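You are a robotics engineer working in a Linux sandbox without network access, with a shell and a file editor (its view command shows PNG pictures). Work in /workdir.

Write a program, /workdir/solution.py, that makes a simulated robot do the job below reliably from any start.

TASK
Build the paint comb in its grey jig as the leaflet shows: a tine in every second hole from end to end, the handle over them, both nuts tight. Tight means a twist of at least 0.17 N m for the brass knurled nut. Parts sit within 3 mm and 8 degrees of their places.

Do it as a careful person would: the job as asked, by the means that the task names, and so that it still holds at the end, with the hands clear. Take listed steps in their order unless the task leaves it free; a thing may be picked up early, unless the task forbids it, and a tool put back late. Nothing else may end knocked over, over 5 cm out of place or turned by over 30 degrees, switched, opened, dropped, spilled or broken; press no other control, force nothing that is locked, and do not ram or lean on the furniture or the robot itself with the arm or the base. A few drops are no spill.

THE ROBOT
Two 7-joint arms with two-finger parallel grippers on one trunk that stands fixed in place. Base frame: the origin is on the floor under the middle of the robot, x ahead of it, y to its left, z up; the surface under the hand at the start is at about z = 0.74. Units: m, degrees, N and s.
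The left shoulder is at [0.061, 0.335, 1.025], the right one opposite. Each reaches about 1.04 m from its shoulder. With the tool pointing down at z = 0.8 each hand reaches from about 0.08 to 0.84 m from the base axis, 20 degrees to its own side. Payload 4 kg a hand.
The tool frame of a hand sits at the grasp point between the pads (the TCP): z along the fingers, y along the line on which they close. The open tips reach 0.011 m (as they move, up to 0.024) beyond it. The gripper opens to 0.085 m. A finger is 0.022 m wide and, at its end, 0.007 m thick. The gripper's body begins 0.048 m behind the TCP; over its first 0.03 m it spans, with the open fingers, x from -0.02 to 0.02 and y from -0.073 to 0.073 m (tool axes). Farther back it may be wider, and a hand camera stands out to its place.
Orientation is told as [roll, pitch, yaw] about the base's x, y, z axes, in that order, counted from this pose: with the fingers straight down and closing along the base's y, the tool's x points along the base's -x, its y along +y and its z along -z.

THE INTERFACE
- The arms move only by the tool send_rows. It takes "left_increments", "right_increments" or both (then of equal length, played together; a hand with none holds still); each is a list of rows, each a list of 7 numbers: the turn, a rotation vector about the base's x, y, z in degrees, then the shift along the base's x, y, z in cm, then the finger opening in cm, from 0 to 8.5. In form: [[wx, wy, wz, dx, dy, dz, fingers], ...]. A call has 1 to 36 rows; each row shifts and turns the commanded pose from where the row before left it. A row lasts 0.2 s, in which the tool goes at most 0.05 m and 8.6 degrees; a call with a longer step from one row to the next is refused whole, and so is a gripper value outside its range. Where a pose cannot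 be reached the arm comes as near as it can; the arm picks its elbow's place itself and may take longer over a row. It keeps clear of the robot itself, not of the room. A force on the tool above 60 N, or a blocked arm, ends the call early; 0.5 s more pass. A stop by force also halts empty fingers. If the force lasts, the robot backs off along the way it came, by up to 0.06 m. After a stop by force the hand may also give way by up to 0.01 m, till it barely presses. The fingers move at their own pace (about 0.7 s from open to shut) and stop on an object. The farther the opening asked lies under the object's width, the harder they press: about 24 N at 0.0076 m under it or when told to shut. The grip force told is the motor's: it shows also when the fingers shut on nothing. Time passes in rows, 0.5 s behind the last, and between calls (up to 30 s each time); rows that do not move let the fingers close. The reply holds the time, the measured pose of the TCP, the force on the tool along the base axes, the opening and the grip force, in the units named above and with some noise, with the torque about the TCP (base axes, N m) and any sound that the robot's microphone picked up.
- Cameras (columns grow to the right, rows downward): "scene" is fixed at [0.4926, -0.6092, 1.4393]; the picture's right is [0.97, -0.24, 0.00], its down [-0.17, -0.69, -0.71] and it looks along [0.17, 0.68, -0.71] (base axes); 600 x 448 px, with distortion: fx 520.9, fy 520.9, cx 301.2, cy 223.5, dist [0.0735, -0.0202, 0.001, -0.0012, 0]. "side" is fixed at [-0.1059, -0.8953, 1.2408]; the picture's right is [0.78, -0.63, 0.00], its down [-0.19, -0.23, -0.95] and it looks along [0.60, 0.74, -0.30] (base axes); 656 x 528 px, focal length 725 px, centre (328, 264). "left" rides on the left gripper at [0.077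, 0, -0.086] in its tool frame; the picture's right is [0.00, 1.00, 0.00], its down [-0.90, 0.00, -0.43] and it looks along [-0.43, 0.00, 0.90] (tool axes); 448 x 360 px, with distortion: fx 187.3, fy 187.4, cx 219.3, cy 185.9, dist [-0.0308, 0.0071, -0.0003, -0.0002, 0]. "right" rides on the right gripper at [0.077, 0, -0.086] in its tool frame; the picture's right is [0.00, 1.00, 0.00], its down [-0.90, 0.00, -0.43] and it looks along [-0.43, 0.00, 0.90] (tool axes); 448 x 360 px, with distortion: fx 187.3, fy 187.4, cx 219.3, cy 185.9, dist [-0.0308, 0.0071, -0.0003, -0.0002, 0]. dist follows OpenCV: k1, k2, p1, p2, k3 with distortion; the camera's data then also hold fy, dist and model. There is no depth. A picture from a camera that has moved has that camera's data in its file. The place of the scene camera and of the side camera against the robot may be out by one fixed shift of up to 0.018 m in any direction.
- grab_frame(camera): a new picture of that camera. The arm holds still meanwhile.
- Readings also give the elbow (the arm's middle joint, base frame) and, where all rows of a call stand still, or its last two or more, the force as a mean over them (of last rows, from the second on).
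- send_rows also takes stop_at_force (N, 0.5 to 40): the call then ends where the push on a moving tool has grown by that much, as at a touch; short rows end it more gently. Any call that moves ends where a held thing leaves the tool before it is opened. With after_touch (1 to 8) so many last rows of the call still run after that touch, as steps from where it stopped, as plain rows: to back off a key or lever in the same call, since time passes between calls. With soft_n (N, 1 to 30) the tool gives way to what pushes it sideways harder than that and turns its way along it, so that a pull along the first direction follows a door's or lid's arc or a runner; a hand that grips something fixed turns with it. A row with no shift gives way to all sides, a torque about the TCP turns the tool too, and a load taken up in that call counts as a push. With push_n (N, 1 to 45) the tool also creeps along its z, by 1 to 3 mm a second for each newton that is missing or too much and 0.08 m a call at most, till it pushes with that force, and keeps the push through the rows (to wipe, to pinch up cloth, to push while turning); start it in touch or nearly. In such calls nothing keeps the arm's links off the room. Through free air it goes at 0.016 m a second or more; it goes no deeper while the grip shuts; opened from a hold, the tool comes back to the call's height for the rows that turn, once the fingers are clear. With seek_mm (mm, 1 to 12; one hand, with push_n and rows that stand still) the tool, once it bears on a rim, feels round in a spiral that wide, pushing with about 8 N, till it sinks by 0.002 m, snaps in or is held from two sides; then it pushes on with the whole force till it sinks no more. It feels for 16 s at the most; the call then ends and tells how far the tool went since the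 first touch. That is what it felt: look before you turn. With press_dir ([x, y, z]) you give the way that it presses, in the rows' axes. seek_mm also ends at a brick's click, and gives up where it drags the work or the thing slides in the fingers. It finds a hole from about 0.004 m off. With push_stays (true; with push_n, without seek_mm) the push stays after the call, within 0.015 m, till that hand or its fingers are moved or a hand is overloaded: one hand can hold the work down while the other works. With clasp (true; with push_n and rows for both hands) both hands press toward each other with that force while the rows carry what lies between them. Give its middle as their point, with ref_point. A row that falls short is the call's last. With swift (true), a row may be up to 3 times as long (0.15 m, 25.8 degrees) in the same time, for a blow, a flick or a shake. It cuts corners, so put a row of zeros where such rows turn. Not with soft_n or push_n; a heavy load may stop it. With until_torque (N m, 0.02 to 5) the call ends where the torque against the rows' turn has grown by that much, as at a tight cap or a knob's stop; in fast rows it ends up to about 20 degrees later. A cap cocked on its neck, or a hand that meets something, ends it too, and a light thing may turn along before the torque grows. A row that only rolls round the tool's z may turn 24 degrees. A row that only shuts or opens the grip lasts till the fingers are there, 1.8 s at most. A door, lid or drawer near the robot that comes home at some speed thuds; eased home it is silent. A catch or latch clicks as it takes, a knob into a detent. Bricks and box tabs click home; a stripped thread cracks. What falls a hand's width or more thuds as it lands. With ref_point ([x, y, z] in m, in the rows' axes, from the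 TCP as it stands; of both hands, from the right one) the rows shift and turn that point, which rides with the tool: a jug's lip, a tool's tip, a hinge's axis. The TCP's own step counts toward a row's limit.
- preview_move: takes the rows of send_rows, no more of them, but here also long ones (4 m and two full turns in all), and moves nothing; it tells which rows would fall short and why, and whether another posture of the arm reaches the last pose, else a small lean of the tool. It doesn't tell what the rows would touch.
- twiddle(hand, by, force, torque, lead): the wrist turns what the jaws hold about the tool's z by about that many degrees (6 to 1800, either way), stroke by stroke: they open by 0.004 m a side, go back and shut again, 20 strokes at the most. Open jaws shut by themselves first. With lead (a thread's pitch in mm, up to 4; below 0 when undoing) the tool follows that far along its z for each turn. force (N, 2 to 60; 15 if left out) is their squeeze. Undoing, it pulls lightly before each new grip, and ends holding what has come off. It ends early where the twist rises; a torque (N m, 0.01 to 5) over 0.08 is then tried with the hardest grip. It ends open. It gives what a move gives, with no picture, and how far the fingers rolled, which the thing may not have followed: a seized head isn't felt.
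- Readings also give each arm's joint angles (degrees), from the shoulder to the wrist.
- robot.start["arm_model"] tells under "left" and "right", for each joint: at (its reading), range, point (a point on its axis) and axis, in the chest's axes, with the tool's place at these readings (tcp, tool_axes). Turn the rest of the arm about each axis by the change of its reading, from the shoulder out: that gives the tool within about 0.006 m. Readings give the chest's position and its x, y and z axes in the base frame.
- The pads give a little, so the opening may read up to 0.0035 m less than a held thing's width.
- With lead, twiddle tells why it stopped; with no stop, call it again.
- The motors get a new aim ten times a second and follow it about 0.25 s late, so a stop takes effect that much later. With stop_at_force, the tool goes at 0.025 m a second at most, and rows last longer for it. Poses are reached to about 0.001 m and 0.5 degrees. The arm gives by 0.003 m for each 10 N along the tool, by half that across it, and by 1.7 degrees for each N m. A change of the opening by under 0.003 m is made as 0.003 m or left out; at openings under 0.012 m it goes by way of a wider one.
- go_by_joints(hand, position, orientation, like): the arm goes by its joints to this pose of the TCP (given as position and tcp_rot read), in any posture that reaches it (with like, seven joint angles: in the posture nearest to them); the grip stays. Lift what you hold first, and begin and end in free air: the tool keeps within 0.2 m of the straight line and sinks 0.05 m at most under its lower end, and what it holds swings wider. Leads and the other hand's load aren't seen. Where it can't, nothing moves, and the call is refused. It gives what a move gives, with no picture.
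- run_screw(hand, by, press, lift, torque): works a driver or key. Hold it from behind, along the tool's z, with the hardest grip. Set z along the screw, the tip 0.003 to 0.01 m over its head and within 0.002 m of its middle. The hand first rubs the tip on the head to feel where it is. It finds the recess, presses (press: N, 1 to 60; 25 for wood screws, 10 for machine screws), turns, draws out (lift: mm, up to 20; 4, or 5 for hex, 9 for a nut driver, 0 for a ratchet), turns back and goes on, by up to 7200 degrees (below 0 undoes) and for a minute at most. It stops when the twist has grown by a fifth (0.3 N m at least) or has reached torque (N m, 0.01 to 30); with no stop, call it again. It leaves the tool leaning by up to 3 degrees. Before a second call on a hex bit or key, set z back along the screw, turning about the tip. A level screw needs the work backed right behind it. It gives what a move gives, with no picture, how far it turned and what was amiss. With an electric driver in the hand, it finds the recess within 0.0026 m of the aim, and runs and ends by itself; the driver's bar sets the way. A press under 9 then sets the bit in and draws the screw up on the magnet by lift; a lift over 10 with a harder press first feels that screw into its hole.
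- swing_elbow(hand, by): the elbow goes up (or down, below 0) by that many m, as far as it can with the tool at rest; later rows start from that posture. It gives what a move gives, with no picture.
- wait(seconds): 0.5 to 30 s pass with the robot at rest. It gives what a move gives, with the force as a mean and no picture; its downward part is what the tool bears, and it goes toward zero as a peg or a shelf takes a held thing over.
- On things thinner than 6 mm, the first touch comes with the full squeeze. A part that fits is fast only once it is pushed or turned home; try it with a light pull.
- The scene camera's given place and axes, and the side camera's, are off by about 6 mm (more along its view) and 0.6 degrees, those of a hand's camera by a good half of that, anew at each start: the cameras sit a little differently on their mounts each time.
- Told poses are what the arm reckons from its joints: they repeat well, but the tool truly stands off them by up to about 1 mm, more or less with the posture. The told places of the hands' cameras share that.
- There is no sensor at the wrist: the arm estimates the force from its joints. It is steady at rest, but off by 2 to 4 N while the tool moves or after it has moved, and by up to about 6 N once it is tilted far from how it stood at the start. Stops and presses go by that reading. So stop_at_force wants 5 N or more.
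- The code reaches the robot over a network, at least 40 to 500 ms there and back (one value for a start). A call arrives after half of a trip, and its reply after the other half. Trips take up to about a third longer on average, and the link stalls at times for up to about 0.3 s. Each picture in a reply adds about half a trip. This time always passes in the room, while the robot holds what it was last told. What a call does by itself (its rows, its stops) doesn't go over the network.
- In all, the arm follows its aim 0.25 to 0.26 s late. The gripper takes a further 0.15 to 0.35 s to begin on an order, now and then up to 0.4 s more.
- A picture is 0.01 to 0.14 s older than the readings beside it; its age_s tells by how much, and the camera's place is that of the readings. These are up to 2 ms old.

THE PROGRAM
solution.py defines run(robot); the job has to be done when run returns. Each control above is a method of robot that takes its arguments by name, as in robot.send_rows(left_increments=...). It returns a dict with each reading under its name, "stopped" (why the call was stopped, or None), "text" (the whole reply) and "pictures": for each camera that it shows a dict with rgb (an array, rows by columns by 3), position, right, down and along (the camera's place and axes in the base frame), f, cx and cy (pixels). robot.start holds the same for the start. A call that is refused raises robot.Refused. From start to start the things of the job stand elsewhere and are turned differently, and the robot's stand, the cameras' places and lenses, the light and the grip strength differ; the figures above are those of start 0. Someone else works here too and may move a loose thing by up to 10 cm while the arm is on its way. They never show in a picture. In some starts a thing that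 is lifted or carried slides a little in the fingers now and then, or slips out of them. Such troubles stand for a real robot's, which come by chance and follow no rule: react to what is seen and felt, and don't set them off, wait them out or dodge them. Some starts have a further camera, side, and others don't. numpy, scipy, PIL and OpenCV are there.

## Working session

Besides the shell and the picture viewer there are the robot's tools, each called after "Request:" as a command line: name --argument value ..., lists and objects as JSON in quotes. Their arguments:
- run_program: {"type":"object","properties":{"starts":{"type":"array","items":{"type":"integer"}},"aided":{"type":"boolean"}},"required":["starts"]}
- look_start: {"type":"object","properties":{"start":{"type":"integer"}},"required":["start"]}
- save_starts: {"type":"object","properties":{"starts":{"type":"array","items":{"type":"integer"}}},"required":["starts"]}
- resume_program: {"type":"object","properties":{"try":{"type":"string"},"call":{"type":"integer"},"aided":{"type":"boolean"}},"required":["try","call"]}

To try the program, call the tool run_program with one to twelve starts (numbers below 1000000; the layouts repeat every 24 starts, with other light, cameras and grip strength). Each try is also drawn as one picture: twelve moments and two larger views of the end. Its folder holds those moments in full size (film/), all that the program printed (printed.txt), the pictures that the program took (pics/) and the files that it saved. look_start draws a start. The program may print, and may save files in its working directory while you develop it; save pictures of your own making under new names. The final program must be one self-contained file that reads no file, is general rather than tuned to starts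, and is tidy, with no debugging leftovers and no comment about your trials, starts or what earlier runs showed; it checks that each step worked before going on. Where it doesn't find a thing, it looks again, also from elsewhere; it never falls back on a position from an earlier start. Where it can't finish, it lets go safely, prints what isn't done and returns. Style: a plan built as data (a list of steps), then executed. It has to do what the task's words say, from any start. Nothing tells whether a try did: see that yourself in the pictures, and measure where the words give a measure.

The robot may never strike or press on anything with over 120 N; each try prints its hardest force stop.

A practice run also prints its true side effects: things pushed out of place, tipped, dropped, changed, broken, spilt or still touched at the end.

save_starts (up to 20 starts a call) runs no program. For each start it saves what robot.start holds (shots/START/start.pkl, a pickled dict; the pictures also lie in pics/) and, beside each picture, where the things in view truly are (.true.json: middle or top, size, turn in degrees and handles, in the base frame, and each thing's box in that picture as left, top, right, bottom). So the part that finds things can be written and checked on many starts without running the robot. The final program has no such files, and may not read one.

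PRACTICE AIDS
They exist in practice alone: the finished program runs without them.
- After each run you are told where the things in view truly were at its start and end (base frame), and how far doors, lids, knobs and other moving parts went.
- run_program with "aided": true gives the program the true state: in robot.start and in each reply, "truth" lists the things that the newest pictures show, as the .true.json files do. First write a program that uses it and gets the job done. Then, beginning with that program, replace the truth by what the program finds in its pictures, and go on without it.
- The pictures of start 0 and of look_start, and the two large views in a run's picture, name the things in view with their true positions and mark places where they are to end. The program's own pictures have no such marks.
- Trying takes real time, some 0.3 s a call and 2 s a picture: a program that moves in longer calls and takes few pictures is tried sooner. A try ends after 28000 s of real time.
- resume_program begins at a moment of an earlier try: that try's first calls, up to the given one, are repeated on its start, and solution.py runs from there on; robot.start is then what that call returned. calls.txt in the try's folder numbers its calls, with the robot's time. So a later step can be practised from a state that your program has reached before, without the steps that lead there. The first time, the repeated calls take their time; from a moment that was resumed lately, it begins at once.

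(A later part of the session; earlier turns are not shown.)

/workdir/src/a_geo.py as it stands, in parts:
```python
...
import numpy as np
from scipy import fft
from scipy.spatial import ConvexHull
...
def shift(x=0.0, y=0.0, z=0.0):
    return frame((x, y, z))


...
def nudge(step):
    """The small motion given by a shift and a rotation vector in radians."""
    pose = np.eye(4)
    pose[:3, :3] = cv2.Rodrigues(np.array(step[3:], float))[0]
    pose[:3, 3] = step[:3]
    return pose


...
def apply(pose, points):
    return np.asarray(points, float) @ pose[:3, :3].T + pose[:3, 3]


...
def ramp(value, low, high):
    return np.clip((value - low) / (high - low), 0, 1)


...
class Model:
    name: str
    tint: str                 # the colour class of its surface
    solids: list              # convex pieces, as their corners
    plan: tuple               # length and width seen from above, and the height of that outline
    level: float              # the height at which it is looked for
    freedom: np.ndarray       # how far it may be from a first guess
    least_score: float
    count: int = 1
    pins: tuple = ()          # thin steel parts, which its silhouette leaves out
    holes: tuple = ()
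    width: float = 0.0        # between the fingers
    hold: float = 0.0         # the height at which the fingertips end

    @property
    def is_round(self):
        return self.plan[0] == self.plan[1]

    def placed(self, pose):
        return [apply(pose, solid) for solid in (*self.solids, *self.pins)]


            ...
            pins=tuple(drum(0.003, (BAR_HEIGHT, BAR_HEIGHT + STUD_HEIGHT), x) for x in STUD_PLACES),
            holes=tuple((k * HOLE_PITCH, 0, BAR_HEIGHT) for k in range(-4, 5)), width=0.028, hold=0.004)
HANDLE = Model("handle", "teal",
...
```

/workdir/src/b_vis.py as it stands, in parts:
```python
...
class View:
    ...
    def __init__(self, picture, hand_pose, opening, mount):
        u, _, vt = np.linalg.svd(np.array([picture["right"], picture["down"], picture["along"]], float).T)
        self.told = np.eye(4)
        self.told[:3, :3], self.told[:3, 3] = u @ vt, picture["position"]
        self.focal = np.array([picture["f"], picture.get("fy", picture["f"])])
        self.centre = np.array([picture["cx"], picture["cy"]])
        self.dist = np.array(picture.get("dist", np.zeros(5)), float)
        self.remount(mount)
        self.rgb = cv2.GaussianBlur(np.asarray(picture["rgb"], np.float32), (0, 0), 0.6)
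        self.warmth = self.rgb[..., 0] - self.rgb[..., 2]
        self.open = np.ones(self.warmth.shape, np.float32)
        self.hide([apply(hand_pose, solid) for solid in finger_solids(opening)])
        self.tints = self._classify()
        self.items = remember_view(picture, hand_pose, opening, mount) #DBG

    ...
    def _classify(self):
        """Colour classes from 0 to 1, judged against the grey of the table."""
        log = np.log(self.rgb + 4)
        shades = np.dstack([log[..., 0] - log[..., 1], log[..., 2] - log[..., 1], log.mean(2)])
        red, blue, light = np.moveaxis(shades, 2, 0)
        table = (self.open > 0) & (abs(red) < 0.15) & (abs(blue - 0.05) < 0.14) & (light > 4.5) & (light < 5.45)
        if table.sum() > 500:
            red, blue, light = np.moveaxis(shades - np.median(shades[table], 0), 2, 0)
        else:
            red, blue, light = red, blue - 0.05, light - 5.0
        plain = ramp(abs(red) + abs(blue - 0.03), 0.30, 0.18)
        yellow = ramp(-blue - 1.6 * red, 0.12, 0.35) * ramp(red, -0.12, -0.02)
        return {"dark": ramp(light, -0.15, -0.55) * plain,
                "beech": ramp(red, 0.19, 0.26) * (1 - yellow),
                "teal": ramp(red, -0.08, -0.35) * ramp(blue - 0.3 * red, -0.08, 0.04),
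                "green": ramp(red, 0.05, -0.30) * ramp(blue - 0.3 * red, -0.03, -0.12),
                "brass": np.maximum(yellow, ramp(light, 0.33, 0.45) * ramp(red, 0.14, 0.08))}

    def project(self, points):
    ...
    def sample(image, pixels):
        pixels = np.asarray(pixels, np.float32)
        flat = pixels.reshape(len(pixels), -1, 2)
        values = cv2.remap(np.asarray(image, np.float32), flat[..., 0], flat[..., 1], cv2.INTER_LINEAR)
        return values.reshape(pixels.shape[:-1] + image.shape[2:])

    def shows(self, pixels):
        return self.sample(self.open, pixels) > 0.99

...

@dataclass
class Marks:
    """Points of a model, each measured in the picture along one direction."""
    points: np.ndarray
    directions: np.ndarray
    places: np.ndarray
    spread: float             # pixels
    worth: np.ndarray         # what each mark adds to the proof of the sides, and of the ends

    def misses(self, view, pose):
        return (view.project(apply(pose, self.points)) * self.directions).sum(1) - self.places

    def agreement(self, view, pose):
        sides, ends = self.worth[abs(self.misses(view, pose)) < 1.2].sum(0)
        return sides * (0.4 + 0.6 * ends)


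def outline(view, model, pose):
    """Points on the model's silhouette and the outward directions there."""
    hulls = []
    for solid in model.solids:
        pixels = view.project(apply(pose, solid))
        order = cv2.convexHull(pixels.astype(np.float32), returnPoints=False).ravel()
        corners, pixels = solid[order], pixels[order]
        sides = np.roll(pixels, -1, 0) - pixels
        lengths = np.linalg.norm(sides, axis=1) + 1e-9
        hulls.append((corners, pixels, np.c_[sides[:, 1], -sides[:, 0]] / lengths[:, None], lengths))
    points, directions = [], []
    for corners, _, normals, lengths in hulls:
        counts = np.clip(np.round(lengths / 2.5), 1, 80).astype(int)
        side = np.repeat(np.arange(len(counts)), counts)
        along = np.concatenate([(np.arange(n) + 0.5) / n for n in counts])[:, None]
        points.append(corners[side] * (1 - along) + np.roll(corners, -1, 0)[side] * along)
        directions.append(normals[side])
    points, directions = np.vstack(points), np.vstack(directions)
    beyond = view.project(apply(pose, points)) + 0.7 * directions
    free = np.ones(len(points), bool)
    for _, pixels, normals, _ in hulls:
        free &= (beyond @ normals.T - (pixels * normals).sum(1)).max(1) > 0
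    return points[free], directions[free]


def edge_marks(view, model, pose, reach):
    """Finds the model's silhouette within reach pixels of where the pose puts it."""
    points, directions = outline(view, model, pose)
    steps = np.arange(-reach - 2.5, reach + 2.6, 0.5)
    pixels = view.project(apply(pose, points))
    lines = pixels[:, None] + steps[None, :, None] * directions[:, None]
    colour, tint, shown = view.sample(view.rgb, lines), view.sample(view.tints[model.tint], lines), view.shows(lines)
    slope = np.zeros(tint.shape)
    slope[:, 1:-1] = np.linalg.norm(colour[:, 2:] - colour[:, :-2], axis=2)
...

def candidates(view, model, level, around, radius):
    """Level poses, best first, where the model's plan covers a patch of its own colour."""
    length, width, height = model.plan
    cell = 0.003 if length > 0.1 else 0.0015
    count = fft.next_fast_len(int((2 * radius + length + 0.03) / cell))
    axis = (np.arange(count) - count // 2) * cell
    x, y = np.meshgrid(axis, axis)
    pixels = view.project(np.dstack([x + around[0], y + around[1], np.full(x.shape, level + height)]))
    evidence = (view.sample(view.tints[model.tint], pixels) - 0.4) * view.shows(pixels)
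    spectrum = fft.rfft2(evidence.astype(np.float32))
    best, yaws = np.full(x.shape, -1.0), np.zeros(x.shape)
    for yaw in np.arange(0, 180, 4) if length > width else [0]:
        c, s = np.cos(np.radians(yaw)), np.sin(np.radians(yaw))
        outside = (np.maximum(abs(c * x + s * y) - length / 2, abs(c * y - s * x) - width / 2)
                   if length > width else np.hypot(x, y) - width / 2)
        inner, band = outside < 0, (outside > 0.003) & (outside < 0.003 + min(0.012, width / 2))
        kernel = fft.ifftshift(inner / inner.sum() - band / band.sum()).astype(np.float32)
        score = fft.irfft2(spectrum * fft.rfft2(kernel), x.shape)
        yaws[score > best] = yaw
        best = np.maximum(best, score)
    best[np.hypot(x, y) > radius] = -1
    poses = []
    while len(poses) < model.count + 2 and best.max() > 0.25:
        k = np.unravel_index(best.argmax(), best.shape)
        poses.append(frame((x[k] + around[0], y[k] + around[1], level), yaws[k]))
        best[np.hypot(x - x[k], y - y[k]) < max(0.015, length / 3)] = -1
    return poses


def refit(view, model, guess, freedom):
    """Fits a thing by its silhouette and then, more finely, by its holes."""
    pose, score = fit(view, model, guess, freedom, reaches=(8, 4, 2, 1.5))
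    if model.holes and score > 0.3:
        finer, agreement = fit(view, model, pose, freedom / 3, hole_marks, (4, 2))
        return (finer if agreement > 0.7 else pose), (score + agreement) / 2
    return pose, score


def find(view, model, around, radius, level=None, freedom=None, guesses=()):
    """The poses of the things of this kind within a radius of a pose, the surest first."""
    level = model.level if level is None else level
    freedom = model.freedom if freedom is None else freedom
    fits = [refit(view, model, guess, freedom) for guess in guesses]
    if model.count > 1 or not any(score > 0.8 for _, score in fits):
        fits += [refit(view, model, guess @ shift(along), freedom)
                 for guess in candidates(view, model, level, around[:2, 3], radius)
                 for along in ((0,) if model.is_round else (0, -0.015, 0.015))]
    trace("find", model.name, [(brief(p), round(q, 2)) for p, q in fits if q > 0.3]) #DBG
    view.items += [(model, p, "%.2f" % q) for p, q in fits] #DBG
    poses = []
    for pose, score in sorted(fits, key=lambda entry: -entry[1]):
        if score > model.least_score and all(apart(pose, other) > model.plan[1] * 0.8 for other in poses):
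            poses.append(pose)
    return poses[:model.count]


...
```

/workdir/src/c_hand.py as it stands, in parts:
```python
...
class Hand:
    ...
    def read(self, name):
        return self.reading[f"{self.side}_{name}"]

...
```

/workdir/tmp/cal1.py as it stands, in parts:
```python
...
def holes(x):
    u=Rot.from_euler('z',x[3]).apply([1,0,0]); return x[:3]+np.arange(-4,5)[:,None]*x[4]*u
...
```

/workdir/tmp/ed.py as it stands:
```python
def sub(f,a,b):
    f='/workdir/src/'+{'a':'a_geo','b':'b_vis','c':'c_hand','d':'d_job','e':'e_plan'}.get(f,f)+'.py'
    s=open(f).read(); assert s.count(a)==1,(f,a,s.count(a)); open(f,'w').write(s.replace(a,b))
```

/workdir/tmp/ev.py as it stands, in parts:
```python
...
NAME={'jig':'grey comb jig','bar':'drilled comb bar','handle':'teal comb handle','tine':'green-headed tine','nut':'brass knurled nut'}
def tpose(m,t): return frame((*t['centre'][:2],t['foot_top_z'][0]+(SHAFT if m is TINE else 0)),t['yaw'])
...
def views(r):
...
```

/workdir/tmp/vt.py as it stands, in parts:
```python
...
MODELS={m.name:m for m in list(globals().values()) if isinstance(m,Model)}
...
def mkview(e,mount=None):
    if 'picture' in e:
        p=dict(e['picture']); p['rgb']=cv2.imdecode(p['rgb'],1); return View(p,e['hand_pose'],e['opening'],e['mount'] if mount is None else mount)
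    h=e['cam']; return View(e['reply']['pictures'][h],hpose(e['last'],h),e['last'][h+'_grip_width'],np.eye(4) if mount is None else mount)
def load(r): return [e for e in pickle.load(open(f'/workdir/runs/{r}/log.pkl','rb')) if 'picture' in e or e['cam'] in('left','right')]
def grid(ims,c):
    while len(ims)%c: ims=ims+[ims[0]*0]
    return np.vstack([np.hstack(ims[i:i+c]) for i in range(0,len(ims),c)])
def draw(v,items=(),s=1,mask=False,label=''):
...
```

```bash
cd /workdir && cat tmp/ev.py tmp/sv.py tmp/vt.py tmp/ed.py tmp/d.sh tmp/truth.py
```

```text
# ev.py model runs-glob [v] : finder against truth on logged views
exec(open('/workdir/tmp/vt.py').read())
import os; from multiprocessing import Pool
cv2.setNumThreads(1)
NAME={'jig':'grey comb jig','bar':'drilled comb bar','handle':'teal comb handle','tine':'green-headed tine','nut':'brass knurled nut'}
def tpose(m,t): return frame((*t['centre'][:2],t['foot_top_z'][0]+(SHAFT if m is TINE else 0)),t['yaw'])
def side(e): return round(e['picture']['f'],3),round(e['picture']['cx'],3)
def views(r):
    L=load(r); M={side(e):e['mount'] for e in L}; seen=set()
    if os.path.exists(f'/workdir/tmp/mounts/{r}.pkl'): M.update(pickle.load(open(f'/workdir/tmp/mounts/{r}.pkl','rb')))
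    for i,e in enumerate(L):
        key=(*np.round(e['hand_pose'][:3,3]/.015),round(angles(e['hand_pose'])[0]/10),round(e['opening']*200))
        if key in seen or not e['truth'] or np.allclose(M[side(e)],np.eye(4)): continue
        seen.add(key); v=mkview(e,M[side(e)]); held=None
        if e['items'] and e['items'][0][0] in MODELS and apart(e['items'][0][1],e['hand_pose'])<.03 and abs(e['opening']-MODELS[e['items'][0][0]].width)<.002:
            held=MODELS[e['items'][0][0]]; v.hide(held.placed(e['items'][0][1]))
        yield i,e,v,held
def one(r):
    m=MODELS[sys.argv[1]]; out=[]
    for i,e,v,held in views(r):
        if held is m: continue
        T=[tpose(m,t) for t in e['truth'] if t['name']==NAME[m.name] and t['tilt']==0]
        for J in T[:1]:
            vis=v.shows(v.project(apply(J,[(x,0,m.plan[2]) for x in np.linspace(-m.plan[0]/2,m.plan[0]/2,9)]))); d=apply(v.to_camera,J[:3,3])
            if vis.mean()<.6 or not(vis[0] and vis[-1]) or apart(J,v.camera)>.33: continue
            v.items=[]; t0=time.time(); S=find(v,m,J@shift(.02,.03),.2,J[2,3]); dt=time.time()-t0
            its=sorted(v.items,key=lambda x:-float(x[2])); good=[x for x in its if apart(x[1],J)<.008]; bad=[x for x in its if min(apart(x[1],K) for K in T)>=.008]
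            o=inverse(J)@aligned(good[0][1],J) if good else np.eye(4)*np.nan
            out.append((r,i,np.linalg.norm(d),apart(J,v.camera),float(good[0][2]) if good else 0,float(bad[0][2]) if bad else 0,*(o[:3,3]*1e3),*(angles(o)[:2] if good else (np.nan,np.nan)),dt))
    return out
if __name__=='__main__':
    R=[os.path.basename(p) for p in sorted(glob.glob('/workdir/runs/'+sys.argv[2]))]
    O=sum(Pool(2).map(one,R),[]); A=np.array([o[2:] for o in O]); m=MODELS[sys.argv[1]]
    for lo,hi in((0,.2),(.2,.3),(.3,.6)):
        B=A[(A[:,0]>=lo)&(A[:,0]<hi)]
        if len(B): print(f'd {lo}-{hi} n={len(B)} score p10/50',np.percentile(B[:,2],[10,50]),'miss',(B[:,2]<m.least_score).sum(),'false',(B[:,3]>m.least_score).sum(),'|err| p50',np.nanmedian(abs(B[:,4:9]),0),'p90',np.nanpercentile(abs(B[:,4:9]),90,0),'t%.2f'%B[:,9].mean())
    bad=[o for o in O if o[4]<m.least_score or o[5]>m.least_score or (max(abs(o[6]),abs(o[7]))>2.5 and o[3]<.15)]
    for o in bad[:int(sys.argv[3]) if len(sys.argv)>3 else 0]: print(o[0],o[1],np.array(o[2:11]))
# sv.py cols scale run:views ...   (views: a,b,c or a-b)
exec(open('/workdir/tmp/vt.py').read())
ims=[]
for a in sys.argv[3:]:
    r,vs=a.split(':'); L=load(r); idx=[]
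    for p in vs.split(','):
        idx+=list(range(int(p.split('-')[0]),int(p.split('-')[1])+1)) if '-' in p[1:] else [int(p)]
    for i in idx:
        if i<len(L): e=L[i]; ims.append(draw(mkview(e),[it for it in e['items'] if float(it[2])>.3],float(sys.argv[2]),label=f"{r[-7:]} v{i} t{e['t']:.0f}"))
cv2.imwrite('/workdir/tmp/a.png',grid(ims,int(sys.argv[1])))
import sys,glob,pickle,time
exec(''.join(open(f).read() for f in sorted(glob.glob('/workdir/src/[a-z]_*.py'))))
def trace(*a): pass
def brief(T): return '(%.1f %.1f %.1f|%.1f %.1f %.1f)'%(*(T[:3,3]*1e3),*angles(T))
def remember_view(*a): return []
MODELS={m.name:m for m in list(globals().values()) if isinstance(m,Model)}
np.set_printoptions(precision=2,suppress=True,linewidth=190)
def hpose(st,h): r=st[h+'_tcp_rot']; return frame(st[h+'_position'],r[2],-r[1],r[0])
def mkview(e,mount=None):
    if 'picture' in e:
        p=dict(e['picture']); p['rgb']=cv2.imdecode(p['rgb'],1); return View(p,e['hand_pose'],e['opening'],e['mount'] if mount is None else mount)
    h=e['cam']; return View(e['reply']['pictures'][h],hpose(e['last'],h),e['last'][h+'_grip_width'],np.eye(4) if mount is None else mount)
def load(r): return [e for e in pickle.load(open(f'/workdir/runs/{r}/log.pkl','rb')) if 'picture' in e or e['cam'] in('left','right')]
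def grid(ims,c):
    while len(ims)%c: ims=ims+[ims[0]*0]
    return np.vstack([np.hstack(ims[i:i+c]) for i in range(0,len(ims),c)])
def draw(v,items=(),s=1,mask=False,label=''):
    im=cv2.resize(np.clip(v.rgb[:,:,::-1],0,255).astype(np.uint8),None,fx=s,fy=s,interpolation=cv2.INTER_CUBIC).copy()
    if mask:
        o=cv2.resize(v.open,None,fx=s,fy=s,interpolation=cv2.INTER_NEAREST); im[cv2.morphologyEx(o,cv2.MORPH_GRADIENT,np.ones((2,2)))>0]=(255,0,255)
    for m,T,*t in items:
        m=MODELS.get(m,m); P,_=outline(v,m,T)
        for q in (v.project(apply(T,np.vstack([P,np.reshape(m.holes,(-1,3))])))+.5)*s-.5: cv2.circle(im,tuple(np.round(q).astype(int).tolist()),0,(0,0,255),-1)
        if t: cv2.putText(im,t[0],tuple((v.project(T[:3,3])*s+6).astype(int).tolist()),0,.4,(255,0,0),1)
    cv2.putText(im,label,(4,16),0,.55,(0,0,255),1)
    return im
def truths(e,n): return [t for t in e['reply'].get('truth',[]) if t['name'].endswith(n)]
def sub(f,a,b):
    f='/workdir/src/'+{'a':'a_geo','b':'b_vis','c':'c_hand','d':'d_job','e':'e_plan'}.get(f,f)+'.py'
    s=open(f).read(); assert s.count(a)==1,(f,a,s.count(a)); open(f,'w').write(s.replace(a,b))
#!/bin/bash
# d.sh run from-pattern [n] : trace without view lines
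grep -v '   view ' /workdir/runs/$1/debug.txt | sed -n "/$2/,\$p" | head -${3:-40} | sed 's/-0\.0\b/0/g; s/\b0\.0\b/0/g; s/[(]\([0-9.]*\)[)])/\1)/g; s/  */ /g' | cut -c1-${4:-200}
import pickle, json, numpy as np
def layout(s):
    s%=24
    T={}
    for c in ('scene','left','right','side'):
        try: L=json.load(open(f'/workdir/shots/{s}/pics/000_{c}.true.json'))['things']
        except FileNotFoundError: continue
        for t in L: T[(t['name'],tuple(t['centre']))]=t
    o={}
    for t in T.values(): o.setdefault({'grey comb jig':'jig','drilled comb bar':'bar','green-headed tine':'tine','teal comb handle':'handle','brass knurled nut':'nut','comb tine board':'tboard','comb bar board':'bboard','comb leaflet':'leaflet'}[t['name']],[]).append(t)
    return o
```

View /workdir/start0/pics/000_scene.png

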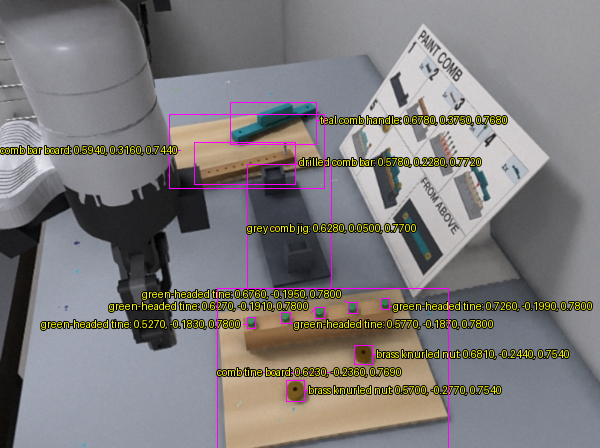

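```bash
cd /workdir && time python tmp/ev.py jig '018*' 60
```

```text
d 0.2-0.3 n=28 score p10/50 [0.   0.35] miss 22 false 0 |err| p50 [1.33 2.16 0.   0.73 0.  ] p90 [5.52 2.69 0.   1.2  0.  ] t0.09
d 0.3-0.6 n=51 score p10/50 [0.   0.85] miss 14 false 2 |err| p50 [1.43 1.59 0.   0.32 0.  ] p90 [4.25 3.49 0.   0.75 0.  ] t0.09
018_start0 9 [ 0.32  0.21  0.47  0.27  1.21 -0.6   0.   -0.76 -0.  ]
018_start0 19 [ 0.22  0.03  0.3   0.16 -4.22 -0.18  0.   -0.88 -0.  ]
018_start0 21 [ 0.23  0.03  0.24  0.14 -4.38 -0.52  0.   -0.92 -0.  ]
018_start0 22 [0.41 0.21 0.   0.32  nan  nan  nan  nan  nan]
018_start0 27 [ 0.22  0.03  0.21  0.17 -3.45 -0.23  0.   -0.85 -0.  ]
018_start1 14 [ 0.21  0.02  0.37  0.17 -1.33  2.19  0.   -0.59 -0.  ]
018_start1 18 [ 0.21  0.02  0.45  0.17 -1.13  2.5   0.   -0.75 -0.  ]
018_start1 24 [ 0.21  0.03  0.41  0.16 -1.32  2.46  0.   -0.7  -0.  ]
018_start10 2 [ 0.35  0.17  0.51  0.23  0.45  1.4   0.    0.24 -0.  ]
018_start10 4 [ 0.34  0.17  0.39  0.33 -2.72  1.71  0.    0.   -0.  ]
018_start10 5 [0.5  0.3  0.   0.75  nan  nan  nan  nan  nan]
018_start10 14 [ 0.22  0.03  0.37  0.11  5.07 -2.68  0.    0.73 -0.  ]
018_start10 16 [ 0.22  0.03  0.4   0.16  5.52 -2.6   0.    0.7  -0.  ]
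018_start10 18 [0.44 0.2  0.   0.37  nan  nan  nan  nan  nan]
018_start12 19 [0.35 0.27 0.   0.29  nan  nan  nan  nan  nan]
018_start12 22 [ 0.22  0.03  0.16  0.15 -5.82  2.09  0.   -2.25 -0.  ]
018_start12 24 [ 0.22  0.03  0.15  0.1  -6.36  2.16  0.   -2.42 -0.  ]
018_start13 14 [ 0.21  0.03  0.43  0.16 -0.34  2.69  0.   -0.45 -0.  ]
018_start15 18 [0.21 0.02 0.   0.16  nan  nan  nan  nan  nan]
018_start15 22 [0.21 0.02 0.   0.17  nan  nan  nan  nan  nan]
018_start15 44 [0.21 0.02 0.   0.17  nan  nan  nan  nan  nan]
018_start3 31 [0.28 0.1  0.   0.44  nan  nan  nan  nan  nan]
018_start5 16 [0.28 0.03 0.   0.27  nan  nan  nan  nan  nan]
018_start5 27 [0.28 0.09 0.   0.19  nan  nan  nan  nan  nan]
018_start5 39 [0.25 0.06 0.   0.19  nan  nan  nan  nan  nan]
018_start6 0 [0.47 0.26 0.   0.57  nan  nan  nan  nan  nan]
018_start6 4 [ 0.39  0.26  0.48  0.19 -0.21 -3.86  0.    0.44 -0.  ]
018_start6 29 [0.37 0.12 0.   0.23  nan  nan  nan  nan  nan]
018_start6 31 [0.42 0.15 0.   0.27  nan  nan  nan  nan  nan]
018_start6 35 [0.43 0.16 0.   0.19  nan  nan  nan  nan  nan]
018_start7 4 [ 0.41  0.3   0.5   0.47 -3.15  2.05  0.   -1.2  -0.  ]
018_start7 17 [0.48 0.27 0.   0.68  nan  nan  nan  nan  nan]
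018_start7 31 [ 0.21  0.03  0.35  0.18 -2.56  2.54  0.   -1.2  -0.  ]
018_start7 33 [ 0.21  0.03  0.36  0.23 -2.83  2.56  0.   -1.16 -0.  ]
018_start9 16 [ 0.21  0.02  0.31  0.14 -0.65  3.04  0.   -0.91 -0.  ]
018_start9 18 [ 0.21  0.03  0.35  0.14 -0.61  3.44  0.   -1.12 -0.  ]
real	0m6.298s
user	0m11.374s
sys	0m0.252s
```

```bash
cd /workdir && cat > tmp/jv.py <<'E'
# jv.py model cols scale gamma run:view ... : truth overlay (green) and fit (red)
import sys
A=sys.argv[:]; sys.argv=['x',A[1]]
exec(open('/workdir/tmp/ev.py').read().split("if __name__")[0])
m=MODELS[A[1]]; s=float(A[3]); g=float(A[4]); ims=[]
for a in A[5:]:
    r,k=a.split(':')
    for i,e,v,held in views(r):
        if i!=int(k): continue
        T=[tpose(m,t) for t in e['truth'] if t['name']==NAME[m.name]]
        v.items=[]; J=T[0]; find(v,m,J@shift(.02,.03),.2,J[2,3]); its=sorted(v.items,key=lambda x:-float(x[2]))[:m.count]
        v.rgb=255*(v.rgb/255)**g
        im=draw(v,its,s,label=a)
        for J in T:
            P,_=outline(v,m,J)
            for q in (v.project(apply(J,P[::3]))+.5)*s-.5: cv2.circle(im,tuple(np.round(q).astype(int).tolist()),0,(0,255,0),-1)
        ims.append(im)
cv2.imwrite('/workdir/tmp/a.png',grid(ims,int(A[2])))
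E
python tmp/jv.py jig 2 2 0.7 018_start0:19 018_start10:14 018_start12:22 018_start15:18
```

```text
(no output)
```

View /workdir/tmp/a.png

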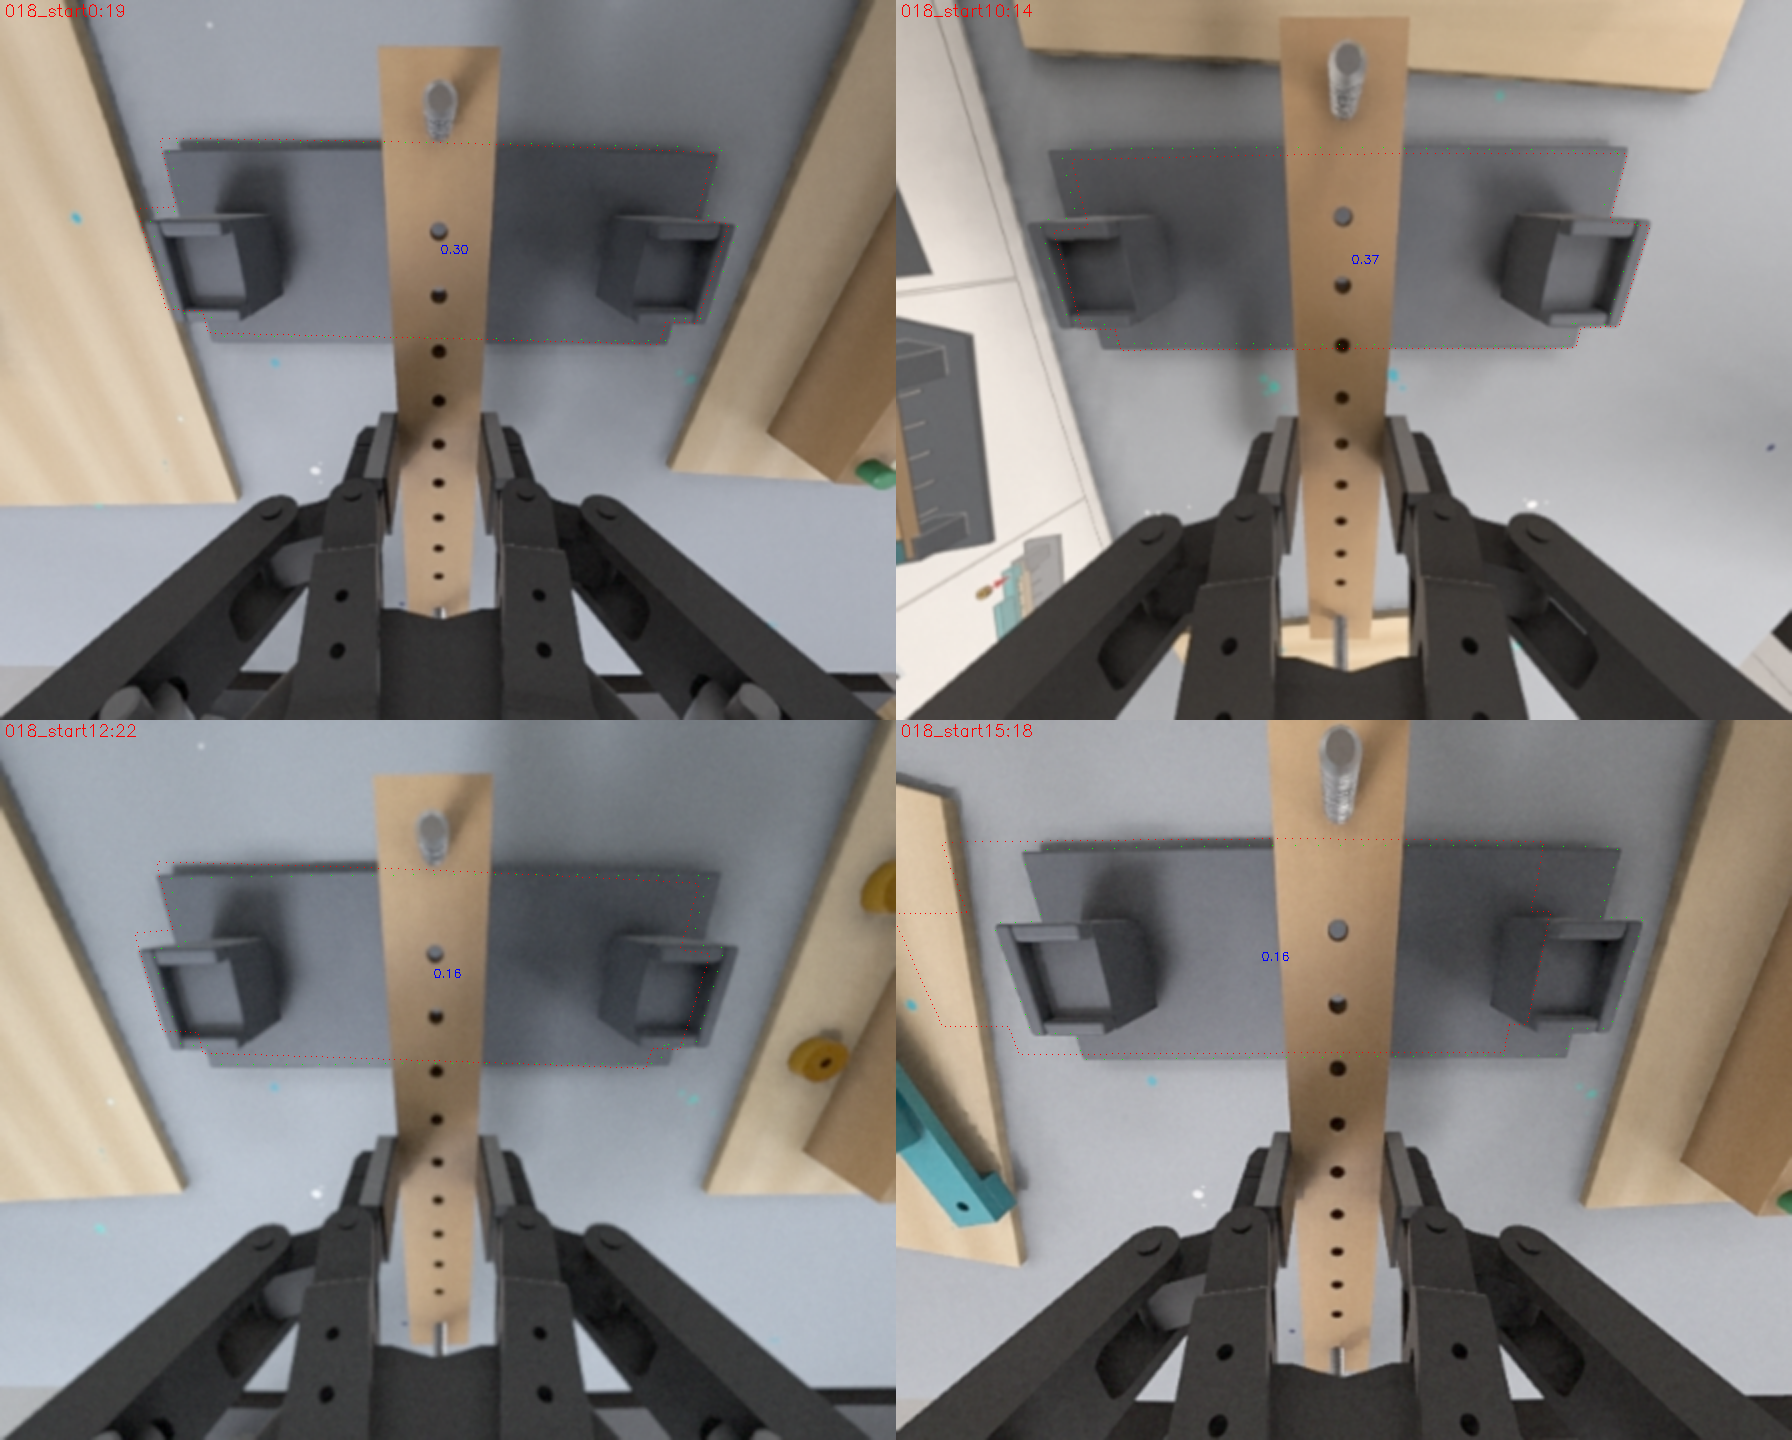

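```bash
cd /workdir && cp -r src tmp/src_018 && python - <<'E'
s=open('src/b_vis.py').read()
a=s.index('@dataclass\nclass Marks'); b=s.index('def outline(')
s=s[:a]+'''@dataclass
class Marks:
    """Points of a model, each measured in a view along one direction."""
    view: View
    points: np.ndarray
    directions: np.ndarray
    places: np.ndarray
    spread: float             # pixels
    worth: np.ndarray         # what each mark adds to the proof of the sides, and of the ends

    def misses(self, pose):
        return (self.view.project(apply(pose, self.points)) * self.directions).sum(1) - self.places

    def agreement(self, pose):
        sides, ends = self.worth[abs(self.misses(pose)) < 1.2].sum(0)
        return sides * (0.4 + 0.6 * ends)


'''+s[b:]
a=s.index('def edge_marks('); b=s.index('def candidates(')
s=s[:a]+'''def profiles(view, model, pose, reach):
    """Looks along lines across the silhouette. Returns its marks, the lines' steps and how edge-like these are."""
    points, directions = outline(view, model, pose)
    pixels = view.project(apply(pose, points))
    steps = np.arange(-reach - 2, reach + 2.1, 0.5)
    lines = pixels[:, None] + steps[None, :, None] * directions[:, None]
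    colour, tint, shown = view.sample(view.log, lines), view.sample(view.tints[model.tint], lines), view.shows(lines)
    slope = np.linalg.norm(colour[:, 2:] - colour[:, :-2], axis=2)
    crest = (slope / (ndimage.maximum_filter1d(slope, 7) + 1e-6))[:, 3:-3] ** 2
    # beside a dark thing there may be a shadow that is darker still
    leaving = ramp(tint[:, :-8], 0.2, 0.6) if model.tint == "dark" else ramp(tint[:, :-8] - tint[:, 8:], 0.1, 0.5)
    shown = shown[:, :-8] & shown[:, 8:]
    merit = np.where(shown, ramp(slope[:, 3:-3], 0.03, 0.11) * crest * leaving, 0.25)
    in_view = shown[:, shown.shape[1] // 2]
    lengthwise = view.project(apply(pose, points + (0.001, 0, 0))) - pixels
    at_end = abs((lengthwise * directions).sum(1)) > 0.6 * np.linalg.norm(lengthwise, axis=1)
    groups = np.c_[~at_end, at_end] | model.is_round
    worth = groups / np.maximum(groups[in_view].sum(0), np.maximum(groups.sum(0) * (0.4, 0.25), 1))
    return Marks(view, points, directions, (pixels * directions).sum(1), 0.5, worth), steps[4:-4], merit


def edge_marks(view, model, pose, reach):
    """Finds the model's silhouette within reach pixels of where the pose puts it."""
    marks, steps, merit = profiles(view, model, pose, reach + 1)
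    best = (merit * np.exp(-0.5 * (steps / (reach + 0.5)) ** 2))[:, 2:-2].argmax(1)
    window = best[:, None] + np.arange(5)
    peak = np.take_along_axis(merit, window, 1)
    weights = np.maximum(peak - 0.4 * peak.max(1, keepdims=True), 0) + 1e-9
    found = peak[:, 2] > 0.35
    places = marks.places + (weights * steps[window]).sum(1) / weights.sum(1)
    worth = marks.worth[found]
    if model.is_round:
        worth[:, 1] = 1 / max(found.sum(), 1)
    return Marks(view, marks.points[found], marks.directions[found], places[found], marks.spread, worth)


def hole_marks(view, model, pose, reach):
    """Finds the model's holes, as colourless spots, within reach pixels of where the pose puts them."""
    points, places, expected = [], [], 0
    for hole in model.holes:
        centre = apply(pose, hole)
        pixel = view.project(centre)
        radius = view.focal[0] * model.bore / 2 / max(apply(view.to_camera, centre)[2], 0.05)
        size = int(reach + 1.7 * radius + 3)
        grid = np.dstack(np.meshgrid(np.arange(-size, size + 1), np.arange(-size, size + 1))) + np.round(pixel)
        distance = np.linalg.norm(grid - pixel, axis=2)
        if radius < 1.4 or not view.shows(grid)[distance < radius + 2].all():
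            continue
        expected += 1
        colour = view.sample(view.rgb, grid) @ np.float32((-1, 1, 0) if model.tint == "teal" else (1, 0, -1))
        palest = np.where(distance <= reach, cv2.GaussianBlur(colour, (0, 0), 0.6 * radius), np.inf).argmin()
        spot = grid.reshape(-1, 2)[palest]
        for _ in range(2):
            distance = np.linalg.norm(grid - spot, axis=2)
            core, ring = distance < 1.2 * radius + 1.2, abs(distance - 1.3 * radius - 2) < 1
            around = np.median(colour[ring])
            depth = around - colour[core].min()
            weights = ramp(around - colour, 0.25 * depth, 0.6 * depth + 1e-6) * core + 1e-9
            spot = (weights[..., None] * grid).sum((0, 1)) / weights.sum()
        if depth > 0.15 * around > 0 and np.percentile(colour[ring], 15) > around - 0.6 * depth:
            points += [hole, hole]
            places += list(spot)
    return Marks(view, np.reshape(points, (-1, 3)), np.tile(np.eye(2), (len(points) // 2, 1)), np.array(places),
                 0.15, np.full((len(points), 2), 0.5 / max(expected, 1)))


def gradient(misses, freedom, step):
    """How the misses change when each part of a step changes by as much as it is free to."""
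    error = misses(step)
    return np.array([misses(step + 0.01 * change) - error for change in np.diag(freedom)[freedom > 0]]).T / 0.01


def solve(misses, freedom, step):
    """Improves a step by robust least squares; each of its parts is expected to lie within its freedom."""
    free, slopes = freedom > 0, gradient(misses, freedom, step)
    scaled = step[free] / freedom[free]
    error = misses(step) - slopes @ scaled
    for tolerance in (8, 4, 2, 2, 2):
        weights = 1 / (1 + ((error + slopes @ scaled) / tolerance) ** 2)
        scaled = -np.linalg.solve(slopes.T @ (weights[:, None] * slopes) + np.eye(free.sum()),
                                  slopes.T @ (weights * error))
    step = np.zeros(len(step))
    step[free] = scaled * freedom[free]
    return step


def consensus(sights, guess, freedom):
    """The step from a guess that puts most of the silhouettes on edges. A sight is a view and a model."""
    reach, slopes, merits = 24, [], []
    for view, model in sights:
        marks, _, merit = profiles(view, model, guess, reach)
        slopes.append(gradient(lambda step: marks.misses(guess @ nudge(step)), freedom, np.zeros(6)))
        merits.append(merit * (marks.worth @ (0.6, 0.4))[:, None] / len(sights))
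    slopes, merits = np.vstack(slopes).astype(np.float32), np.vstack(merits)
    scatter = np.random.default_rng(0).normal(size=(2400, slopes.shape[1])).astype(np.float32)
    best, rows = 0 * scatter[:1], np.arange(len(slopes))
    for scale in (1, 0.3, 0.1, 0.04):
        blur = np.clip(0.4 * scale * np.linalg.norm(slopes, axis=1).mean(), 1, 6)
        trials = np.vstack([best, np.resize(best, scatter.shape) + scale * scatter])
        columns = np.clip(2 * (trials @ slopes.T + reach) + 0.5, 0, 4 * reach).astype(np.intp)
        scores = ndimage.gaussian_filter1d(merits, blur)[rows, columns].sum(1) * np.hypot(1, blur / 2)
        best = trials[np.argsort(0.01 * (trials ** 2).sum(1) - scores)[:int(60 * scale) + 4]]
    step = np.zeros(6)
    step[freedom > 0] = best[0] * freedom[freedom > 0]
    return step


def polish(sights, guess, freedom, step, finder, reaches):
    """Draws a step from a guess onto marks. Returns the step and how well it agrees, from 0 to 1."""
    for reach in reaches:
        found = [finder(view, model, guess @ nudge(step), reach) for view, model in sights]
        step = solve(lambda trial: np.concatenate([marks.misses(guess @ nudge(trial)) / marks.spread for marks in found]),
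                     freedom, step)
    return step, np.mean([marks.agreement(guess @ nudge(step)) for marks in found])


def fit(sights, guess, freedom):
    """Fits a thing by its silhouette and then, more finely, by its holes. Returns its pose and a score up to 1."""
    step, score = polish(sights, guess, freedom, consensus(sights, guess, freedom), edge_marks, (2, 1.5))
    pose = guess @ nudge(step)
    drilled = [(view, model) for view, model in sights if model.holes]
    if drilled and score > 0.3:
        step, agreement = polish(drilled, pose, freedom / 4, np.zeros(6), hole_marks, (3, 2))
        if agreement > 0.6:
            return pose @ nudge(step), score + 0.3 * (1 - score)
    return pose, score


def refit(view, model, guess, freedom):
    return fit([(view, model)], guess, freedom)


'''+s[b:]
a=s.index('def refit(view, model, guess, freedom):\n    """Fits a thing by'); b=s.index('def find(')
s=s[:a]+s[b:]
s=s.replace('''        fits += [refit(view, model, guess @ shift(along), freedom)
                 for guess in candidates(view, model, level, around[:2, 3], radius)
                 for along in ((0,) if model.is_round else (0, -0.015, 0.015))]''','''        fits += [refit(view, model, guess, freedom) for guess in candidates(view, model, level, around[:2, 3], radius)]''')
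s=s.replace('''        self.warmth = self.rgb[..., 0] - self.rgb[..., 2]
        self.open = np.ones(self.warmth.shape, np.float32)''','''        self.log = np.log(self.rgb + 4)
        self.open = np.ones(self.rgb.shape[:2], np.float32)''').replace("        log = np.log(self.rgb + 4)\n        shades = np.dstack([log[..., 0] - log[..., 1], log[..., 2] - log[..., 1], log.mean(2)])","        shades = self.log @ np.float32([(1, 0, 1 / 3), (-1, -1, 1 / 3), (0, 1, 1 / 3)])")
open('src/b_vis.py','w').write(s)
exec(open('tmp/ed.py').read())
sub('a','from scipy import fft','from scipy import fft, ndimage')
sub('a','    holes: tuple = ()\n','    holes: tuple = ()\n    bore: float = 0.0\n')
sub('a','for k in range(-4, 5)), width','for k in range(-4, 5)), bore=0.0044, width')
E
python tmp/ev.py jig '018*' 60; python tmp/ev.py bar '018*' 0; python tmp/ev.py handle '018*' 0; python tmp/ev.py tine '018*' 0;python tmp/ev.py nut '018*' 0
```

```text
d 0.2-0.3 n=28 score p10/50 [0.   0.33] miss 20 false 0 |err| p50 [1.58 2.15 0.   0.35 0.  ] p90 [5.55 4.21 0.   1.08 0.  ] t0.24
d 0.3-0.6 n=51 score p10/50 [0.   0.86] miss 10 false 11 |err| p50 [1.68 1.92 0.   0.31 0.  ] p90 [4.36 3.42 0.   0.7  0.  ] t0.17
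018_start0 4 [ 0.4   0.27  0.92  0.68 -1.14  0.03  0.    0.54 -0.  ]
018_start0 19 [ 0.22  0.03  0.57  0.1  -1.2  -3.33  0.    0.32 -0.  ]
018_start0 21 [ 0.23  0.03  0.57  0.11 -3.68 -3.37  0.    0.27 -0.  ]
018_start0 22 [0.41 0.21 0.   0.64  nan  nan  nan  nan  nan]
018_start0 27 [ 0.22  0.03  0.67  0.12 -1.38 -3.5   0.    0.22 -0.  ]
018_start1 10 [ 0.41  0.3   0.92  0.61  1.58  0.82  0.    0.14 -0.  ]
018_start1 14 [0.21 0.02 0.   0.34  nan  nan  nan  nan  nan]
018_start1 18 [0.21 0.02 0.   0.35  nan  nan  nan  nan  nan]
018_start1 24 [0.21 0.03 0.   0.33  nan  nan  nan  nan  nan]
018_start10 5 [0.5  0.3  0.   0.82  nan  nan  nan  nan  nan]
018_start10 14 [ 0.22  0.03  0.42  0.16  4.98 -2.63  0.    0.64 -0.  ]
018_start10 16 [ 0.22  0.03  0.33  0.12  5.5   2.28  0.    1.21 -0.  ]
018_start10 18 [0.44 0.2  0.   0.43  nan  nan  nan  nan  nan]
018_start12 19 [0.35 0.27 0.   0.81  nan  nan  nan  nan  nan]
018_start12 22 [ 0.22  0.03  0.32  0.21 -5.6   4.93  0.   -0.42 -0.  ]
018_start12 24 [ 0.22  0.03  0.32  0.23 -5.89  5.27  0.   -0.37 -0.  ]
018_start13 10 [ 0.42  0.31  0.97  0.64  1.56  2.33  0.    0.44 -0.  ]
018_start13 14 [0.21 0.03 0.   0.34  nan  nan  nan  nan  nan]
018_start15 18 [0.21 0.02 0.   0.35  nan  nan  nan  nan  nan]
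018_start15 22 [0.21 0.02 0.   0.39  nan  nan  nan  nan  nan]
018_start15 44 [0.21 0.02 0.   0.36  nan  nan  nan  nan  nan]
018_start2 4 [ 0.42  0.31  0.83  0.69  4.36  0.74  0.    0.14 -0.  ]
018_start3 31 [0.28 0.1  0.   0.32  nan  nan  nan  nan  nan]
018_start5 16 [0.28 0.03 0.   0.24  nan  nan  nan  nan  nan]
018_start5 27 [0.28 0.09 0.   0.31  nan  nan  nan  nan  nan]
018_start5 39 [0.25 0.06 0.   0.23  nan  nan  nan  nan  nan]
018_start6 0 [0.47 0.26 0.   0.8   nan  nan  nan  nan  nan]
018_start6 4 [0.39 0.26 0.   0.72  nan  nan  nan  nan  nan]
018_start6 29 [0.37 0.12 0.   0.28  nan  nan  nan  nan  nan]
018_start6 31 [0.42 0.15 0.   0.25  nan  nan  nan  nan  nan]
018_start7 4 [ 0.41  0.3   0.57  0.48 -3.38  2.07  0.   -1.23 -0.  ]
018_start7 17 [0.48 0.27 0.   0.78  nan  nan  nan  nan  nan]
018_start7 31 [ 0.21  0.03  0.44  0.04  2.36  2.11  0.   -1.08 -0.  ]
018_start7 33 [ 0.21  0.03  0.4   0.1   2.2   2.18  0.   -1.07 -0.  ]
018_start9 4 [ 0.41  0.3   0.99  0.63  2.35  0.36  0.   -0.1  -0.  ]
018_start9 16 [0.21 0.02 0.   0.42  nan  nan  nan  nan  nan]
d 0.2-0.3 n=41 score p10/50 [0.7  0.77] miss 0 false 1 |err| p50 [0.66 0.78 0.95 0.33 0.41] p90 [2.06 1.81 3.08 0.7  1.4 ] t0.19
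d 0.3-0.6 n=33 score p10/50 [0.57 0.8 ] miss 1 false 0 |err| p50 [1.2  1.12 3.19 0.37 0.78] p90 [3.32 3.55 7.61 1.08 1.78] t0.17
d 0.2-0.3 n=9 score p10/50 [0.84 0.97] miss 0 false 0 |err| p50 [1.01 0.62 1.18 0.53 0.81] p90 [3.16 1.91 3.3  0.83 1.93] t0.15
d 0.3-0.6 n=11 score p10/50 [0.79 0.9 ] miss 0 false 0 |err| p50 [0.37 2.08 6.87 0.84 1.48] p90 [1.9  5.37 9.46 1.42 2.87] t0.18
d 0-0.2 n=20 score p10/50 [0.73 1.  ] miss 2 false 3 |err| p50 [ 0.82  0.97  0.   90.    0.  ] p90 [ 3.35  5.2   0.   90.    0.  ] t0.04
d 0.2-0.3 n=43 score p10/50 [0.63 1.  ] miss 5 false 3 |err| p50 [ 1.37  1.08  0.   90.    0.  ] p90 [ 4.08  3.57  0.   90.    0.  ] t0.04
d 0.3-0.6 n=60 score p10/50 [0.87 1.  ] miss 4 false 14 |err| p50 [ 2.16  1.92  0.   90.    0.  ] p90 [ 5.92  4.43  0.   90.    0.  ] t0.04
d 0-0.2 n=4 score p10/50 [0.55 0.72] miss 2 false 0 |err| p50 [ 0.45  0.47  0.   90.    0.  ] p90 [ 0.6   0.68  0.   90.    0.  ] t0.02
d 0.2-0.3 n=58 score p10/50 [0.81 1.  ] miss 2 false 1 |err| p50 [ 0.91  1.4   0.   88.    0.  ] p90 [ 4.53  3.85  0.   90.    0.  ] t0.02
d 0.3-0.6 n=62 score p10/50 [0.04 1.  ] miss 15 false 11 |err| p50 [ 2.01  1.58  0.   87.    0.  ] p90 [ 4.63  5.    0.   90.    0.  ] t0.03
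```

```bash
cd /workdir && cat > tmp/tv.py <<'E'
# tv.py tint cols run:view ...
import sys
A=sys.argv[:]; sys.argv=['x','jig']
exec(open('/workdir/tmp/ev.py').read().split("if __name__")[0])
ims=[]
for a in A[3:]:
    r,k=a.split(':'); e=load(r)[int(k)]; v=mkview(e)
    ims+=[draw(v,label=a),cv2.cvtColor((v.tints[A[1]]*255*(.3+.7*v.open)).astype(np.uint8),cv2.COLOR_GRAY2BGR)]
cv2.imwrite('/workdir/tmp/a.png',grid(ims,int(A[2])))
E
python tmp/tv.py dark 4 018_start1:14 018_start10:14 018_start12:22 018_start6:31 018_start6:4 018_start5:39
```

```text
(no output)
```

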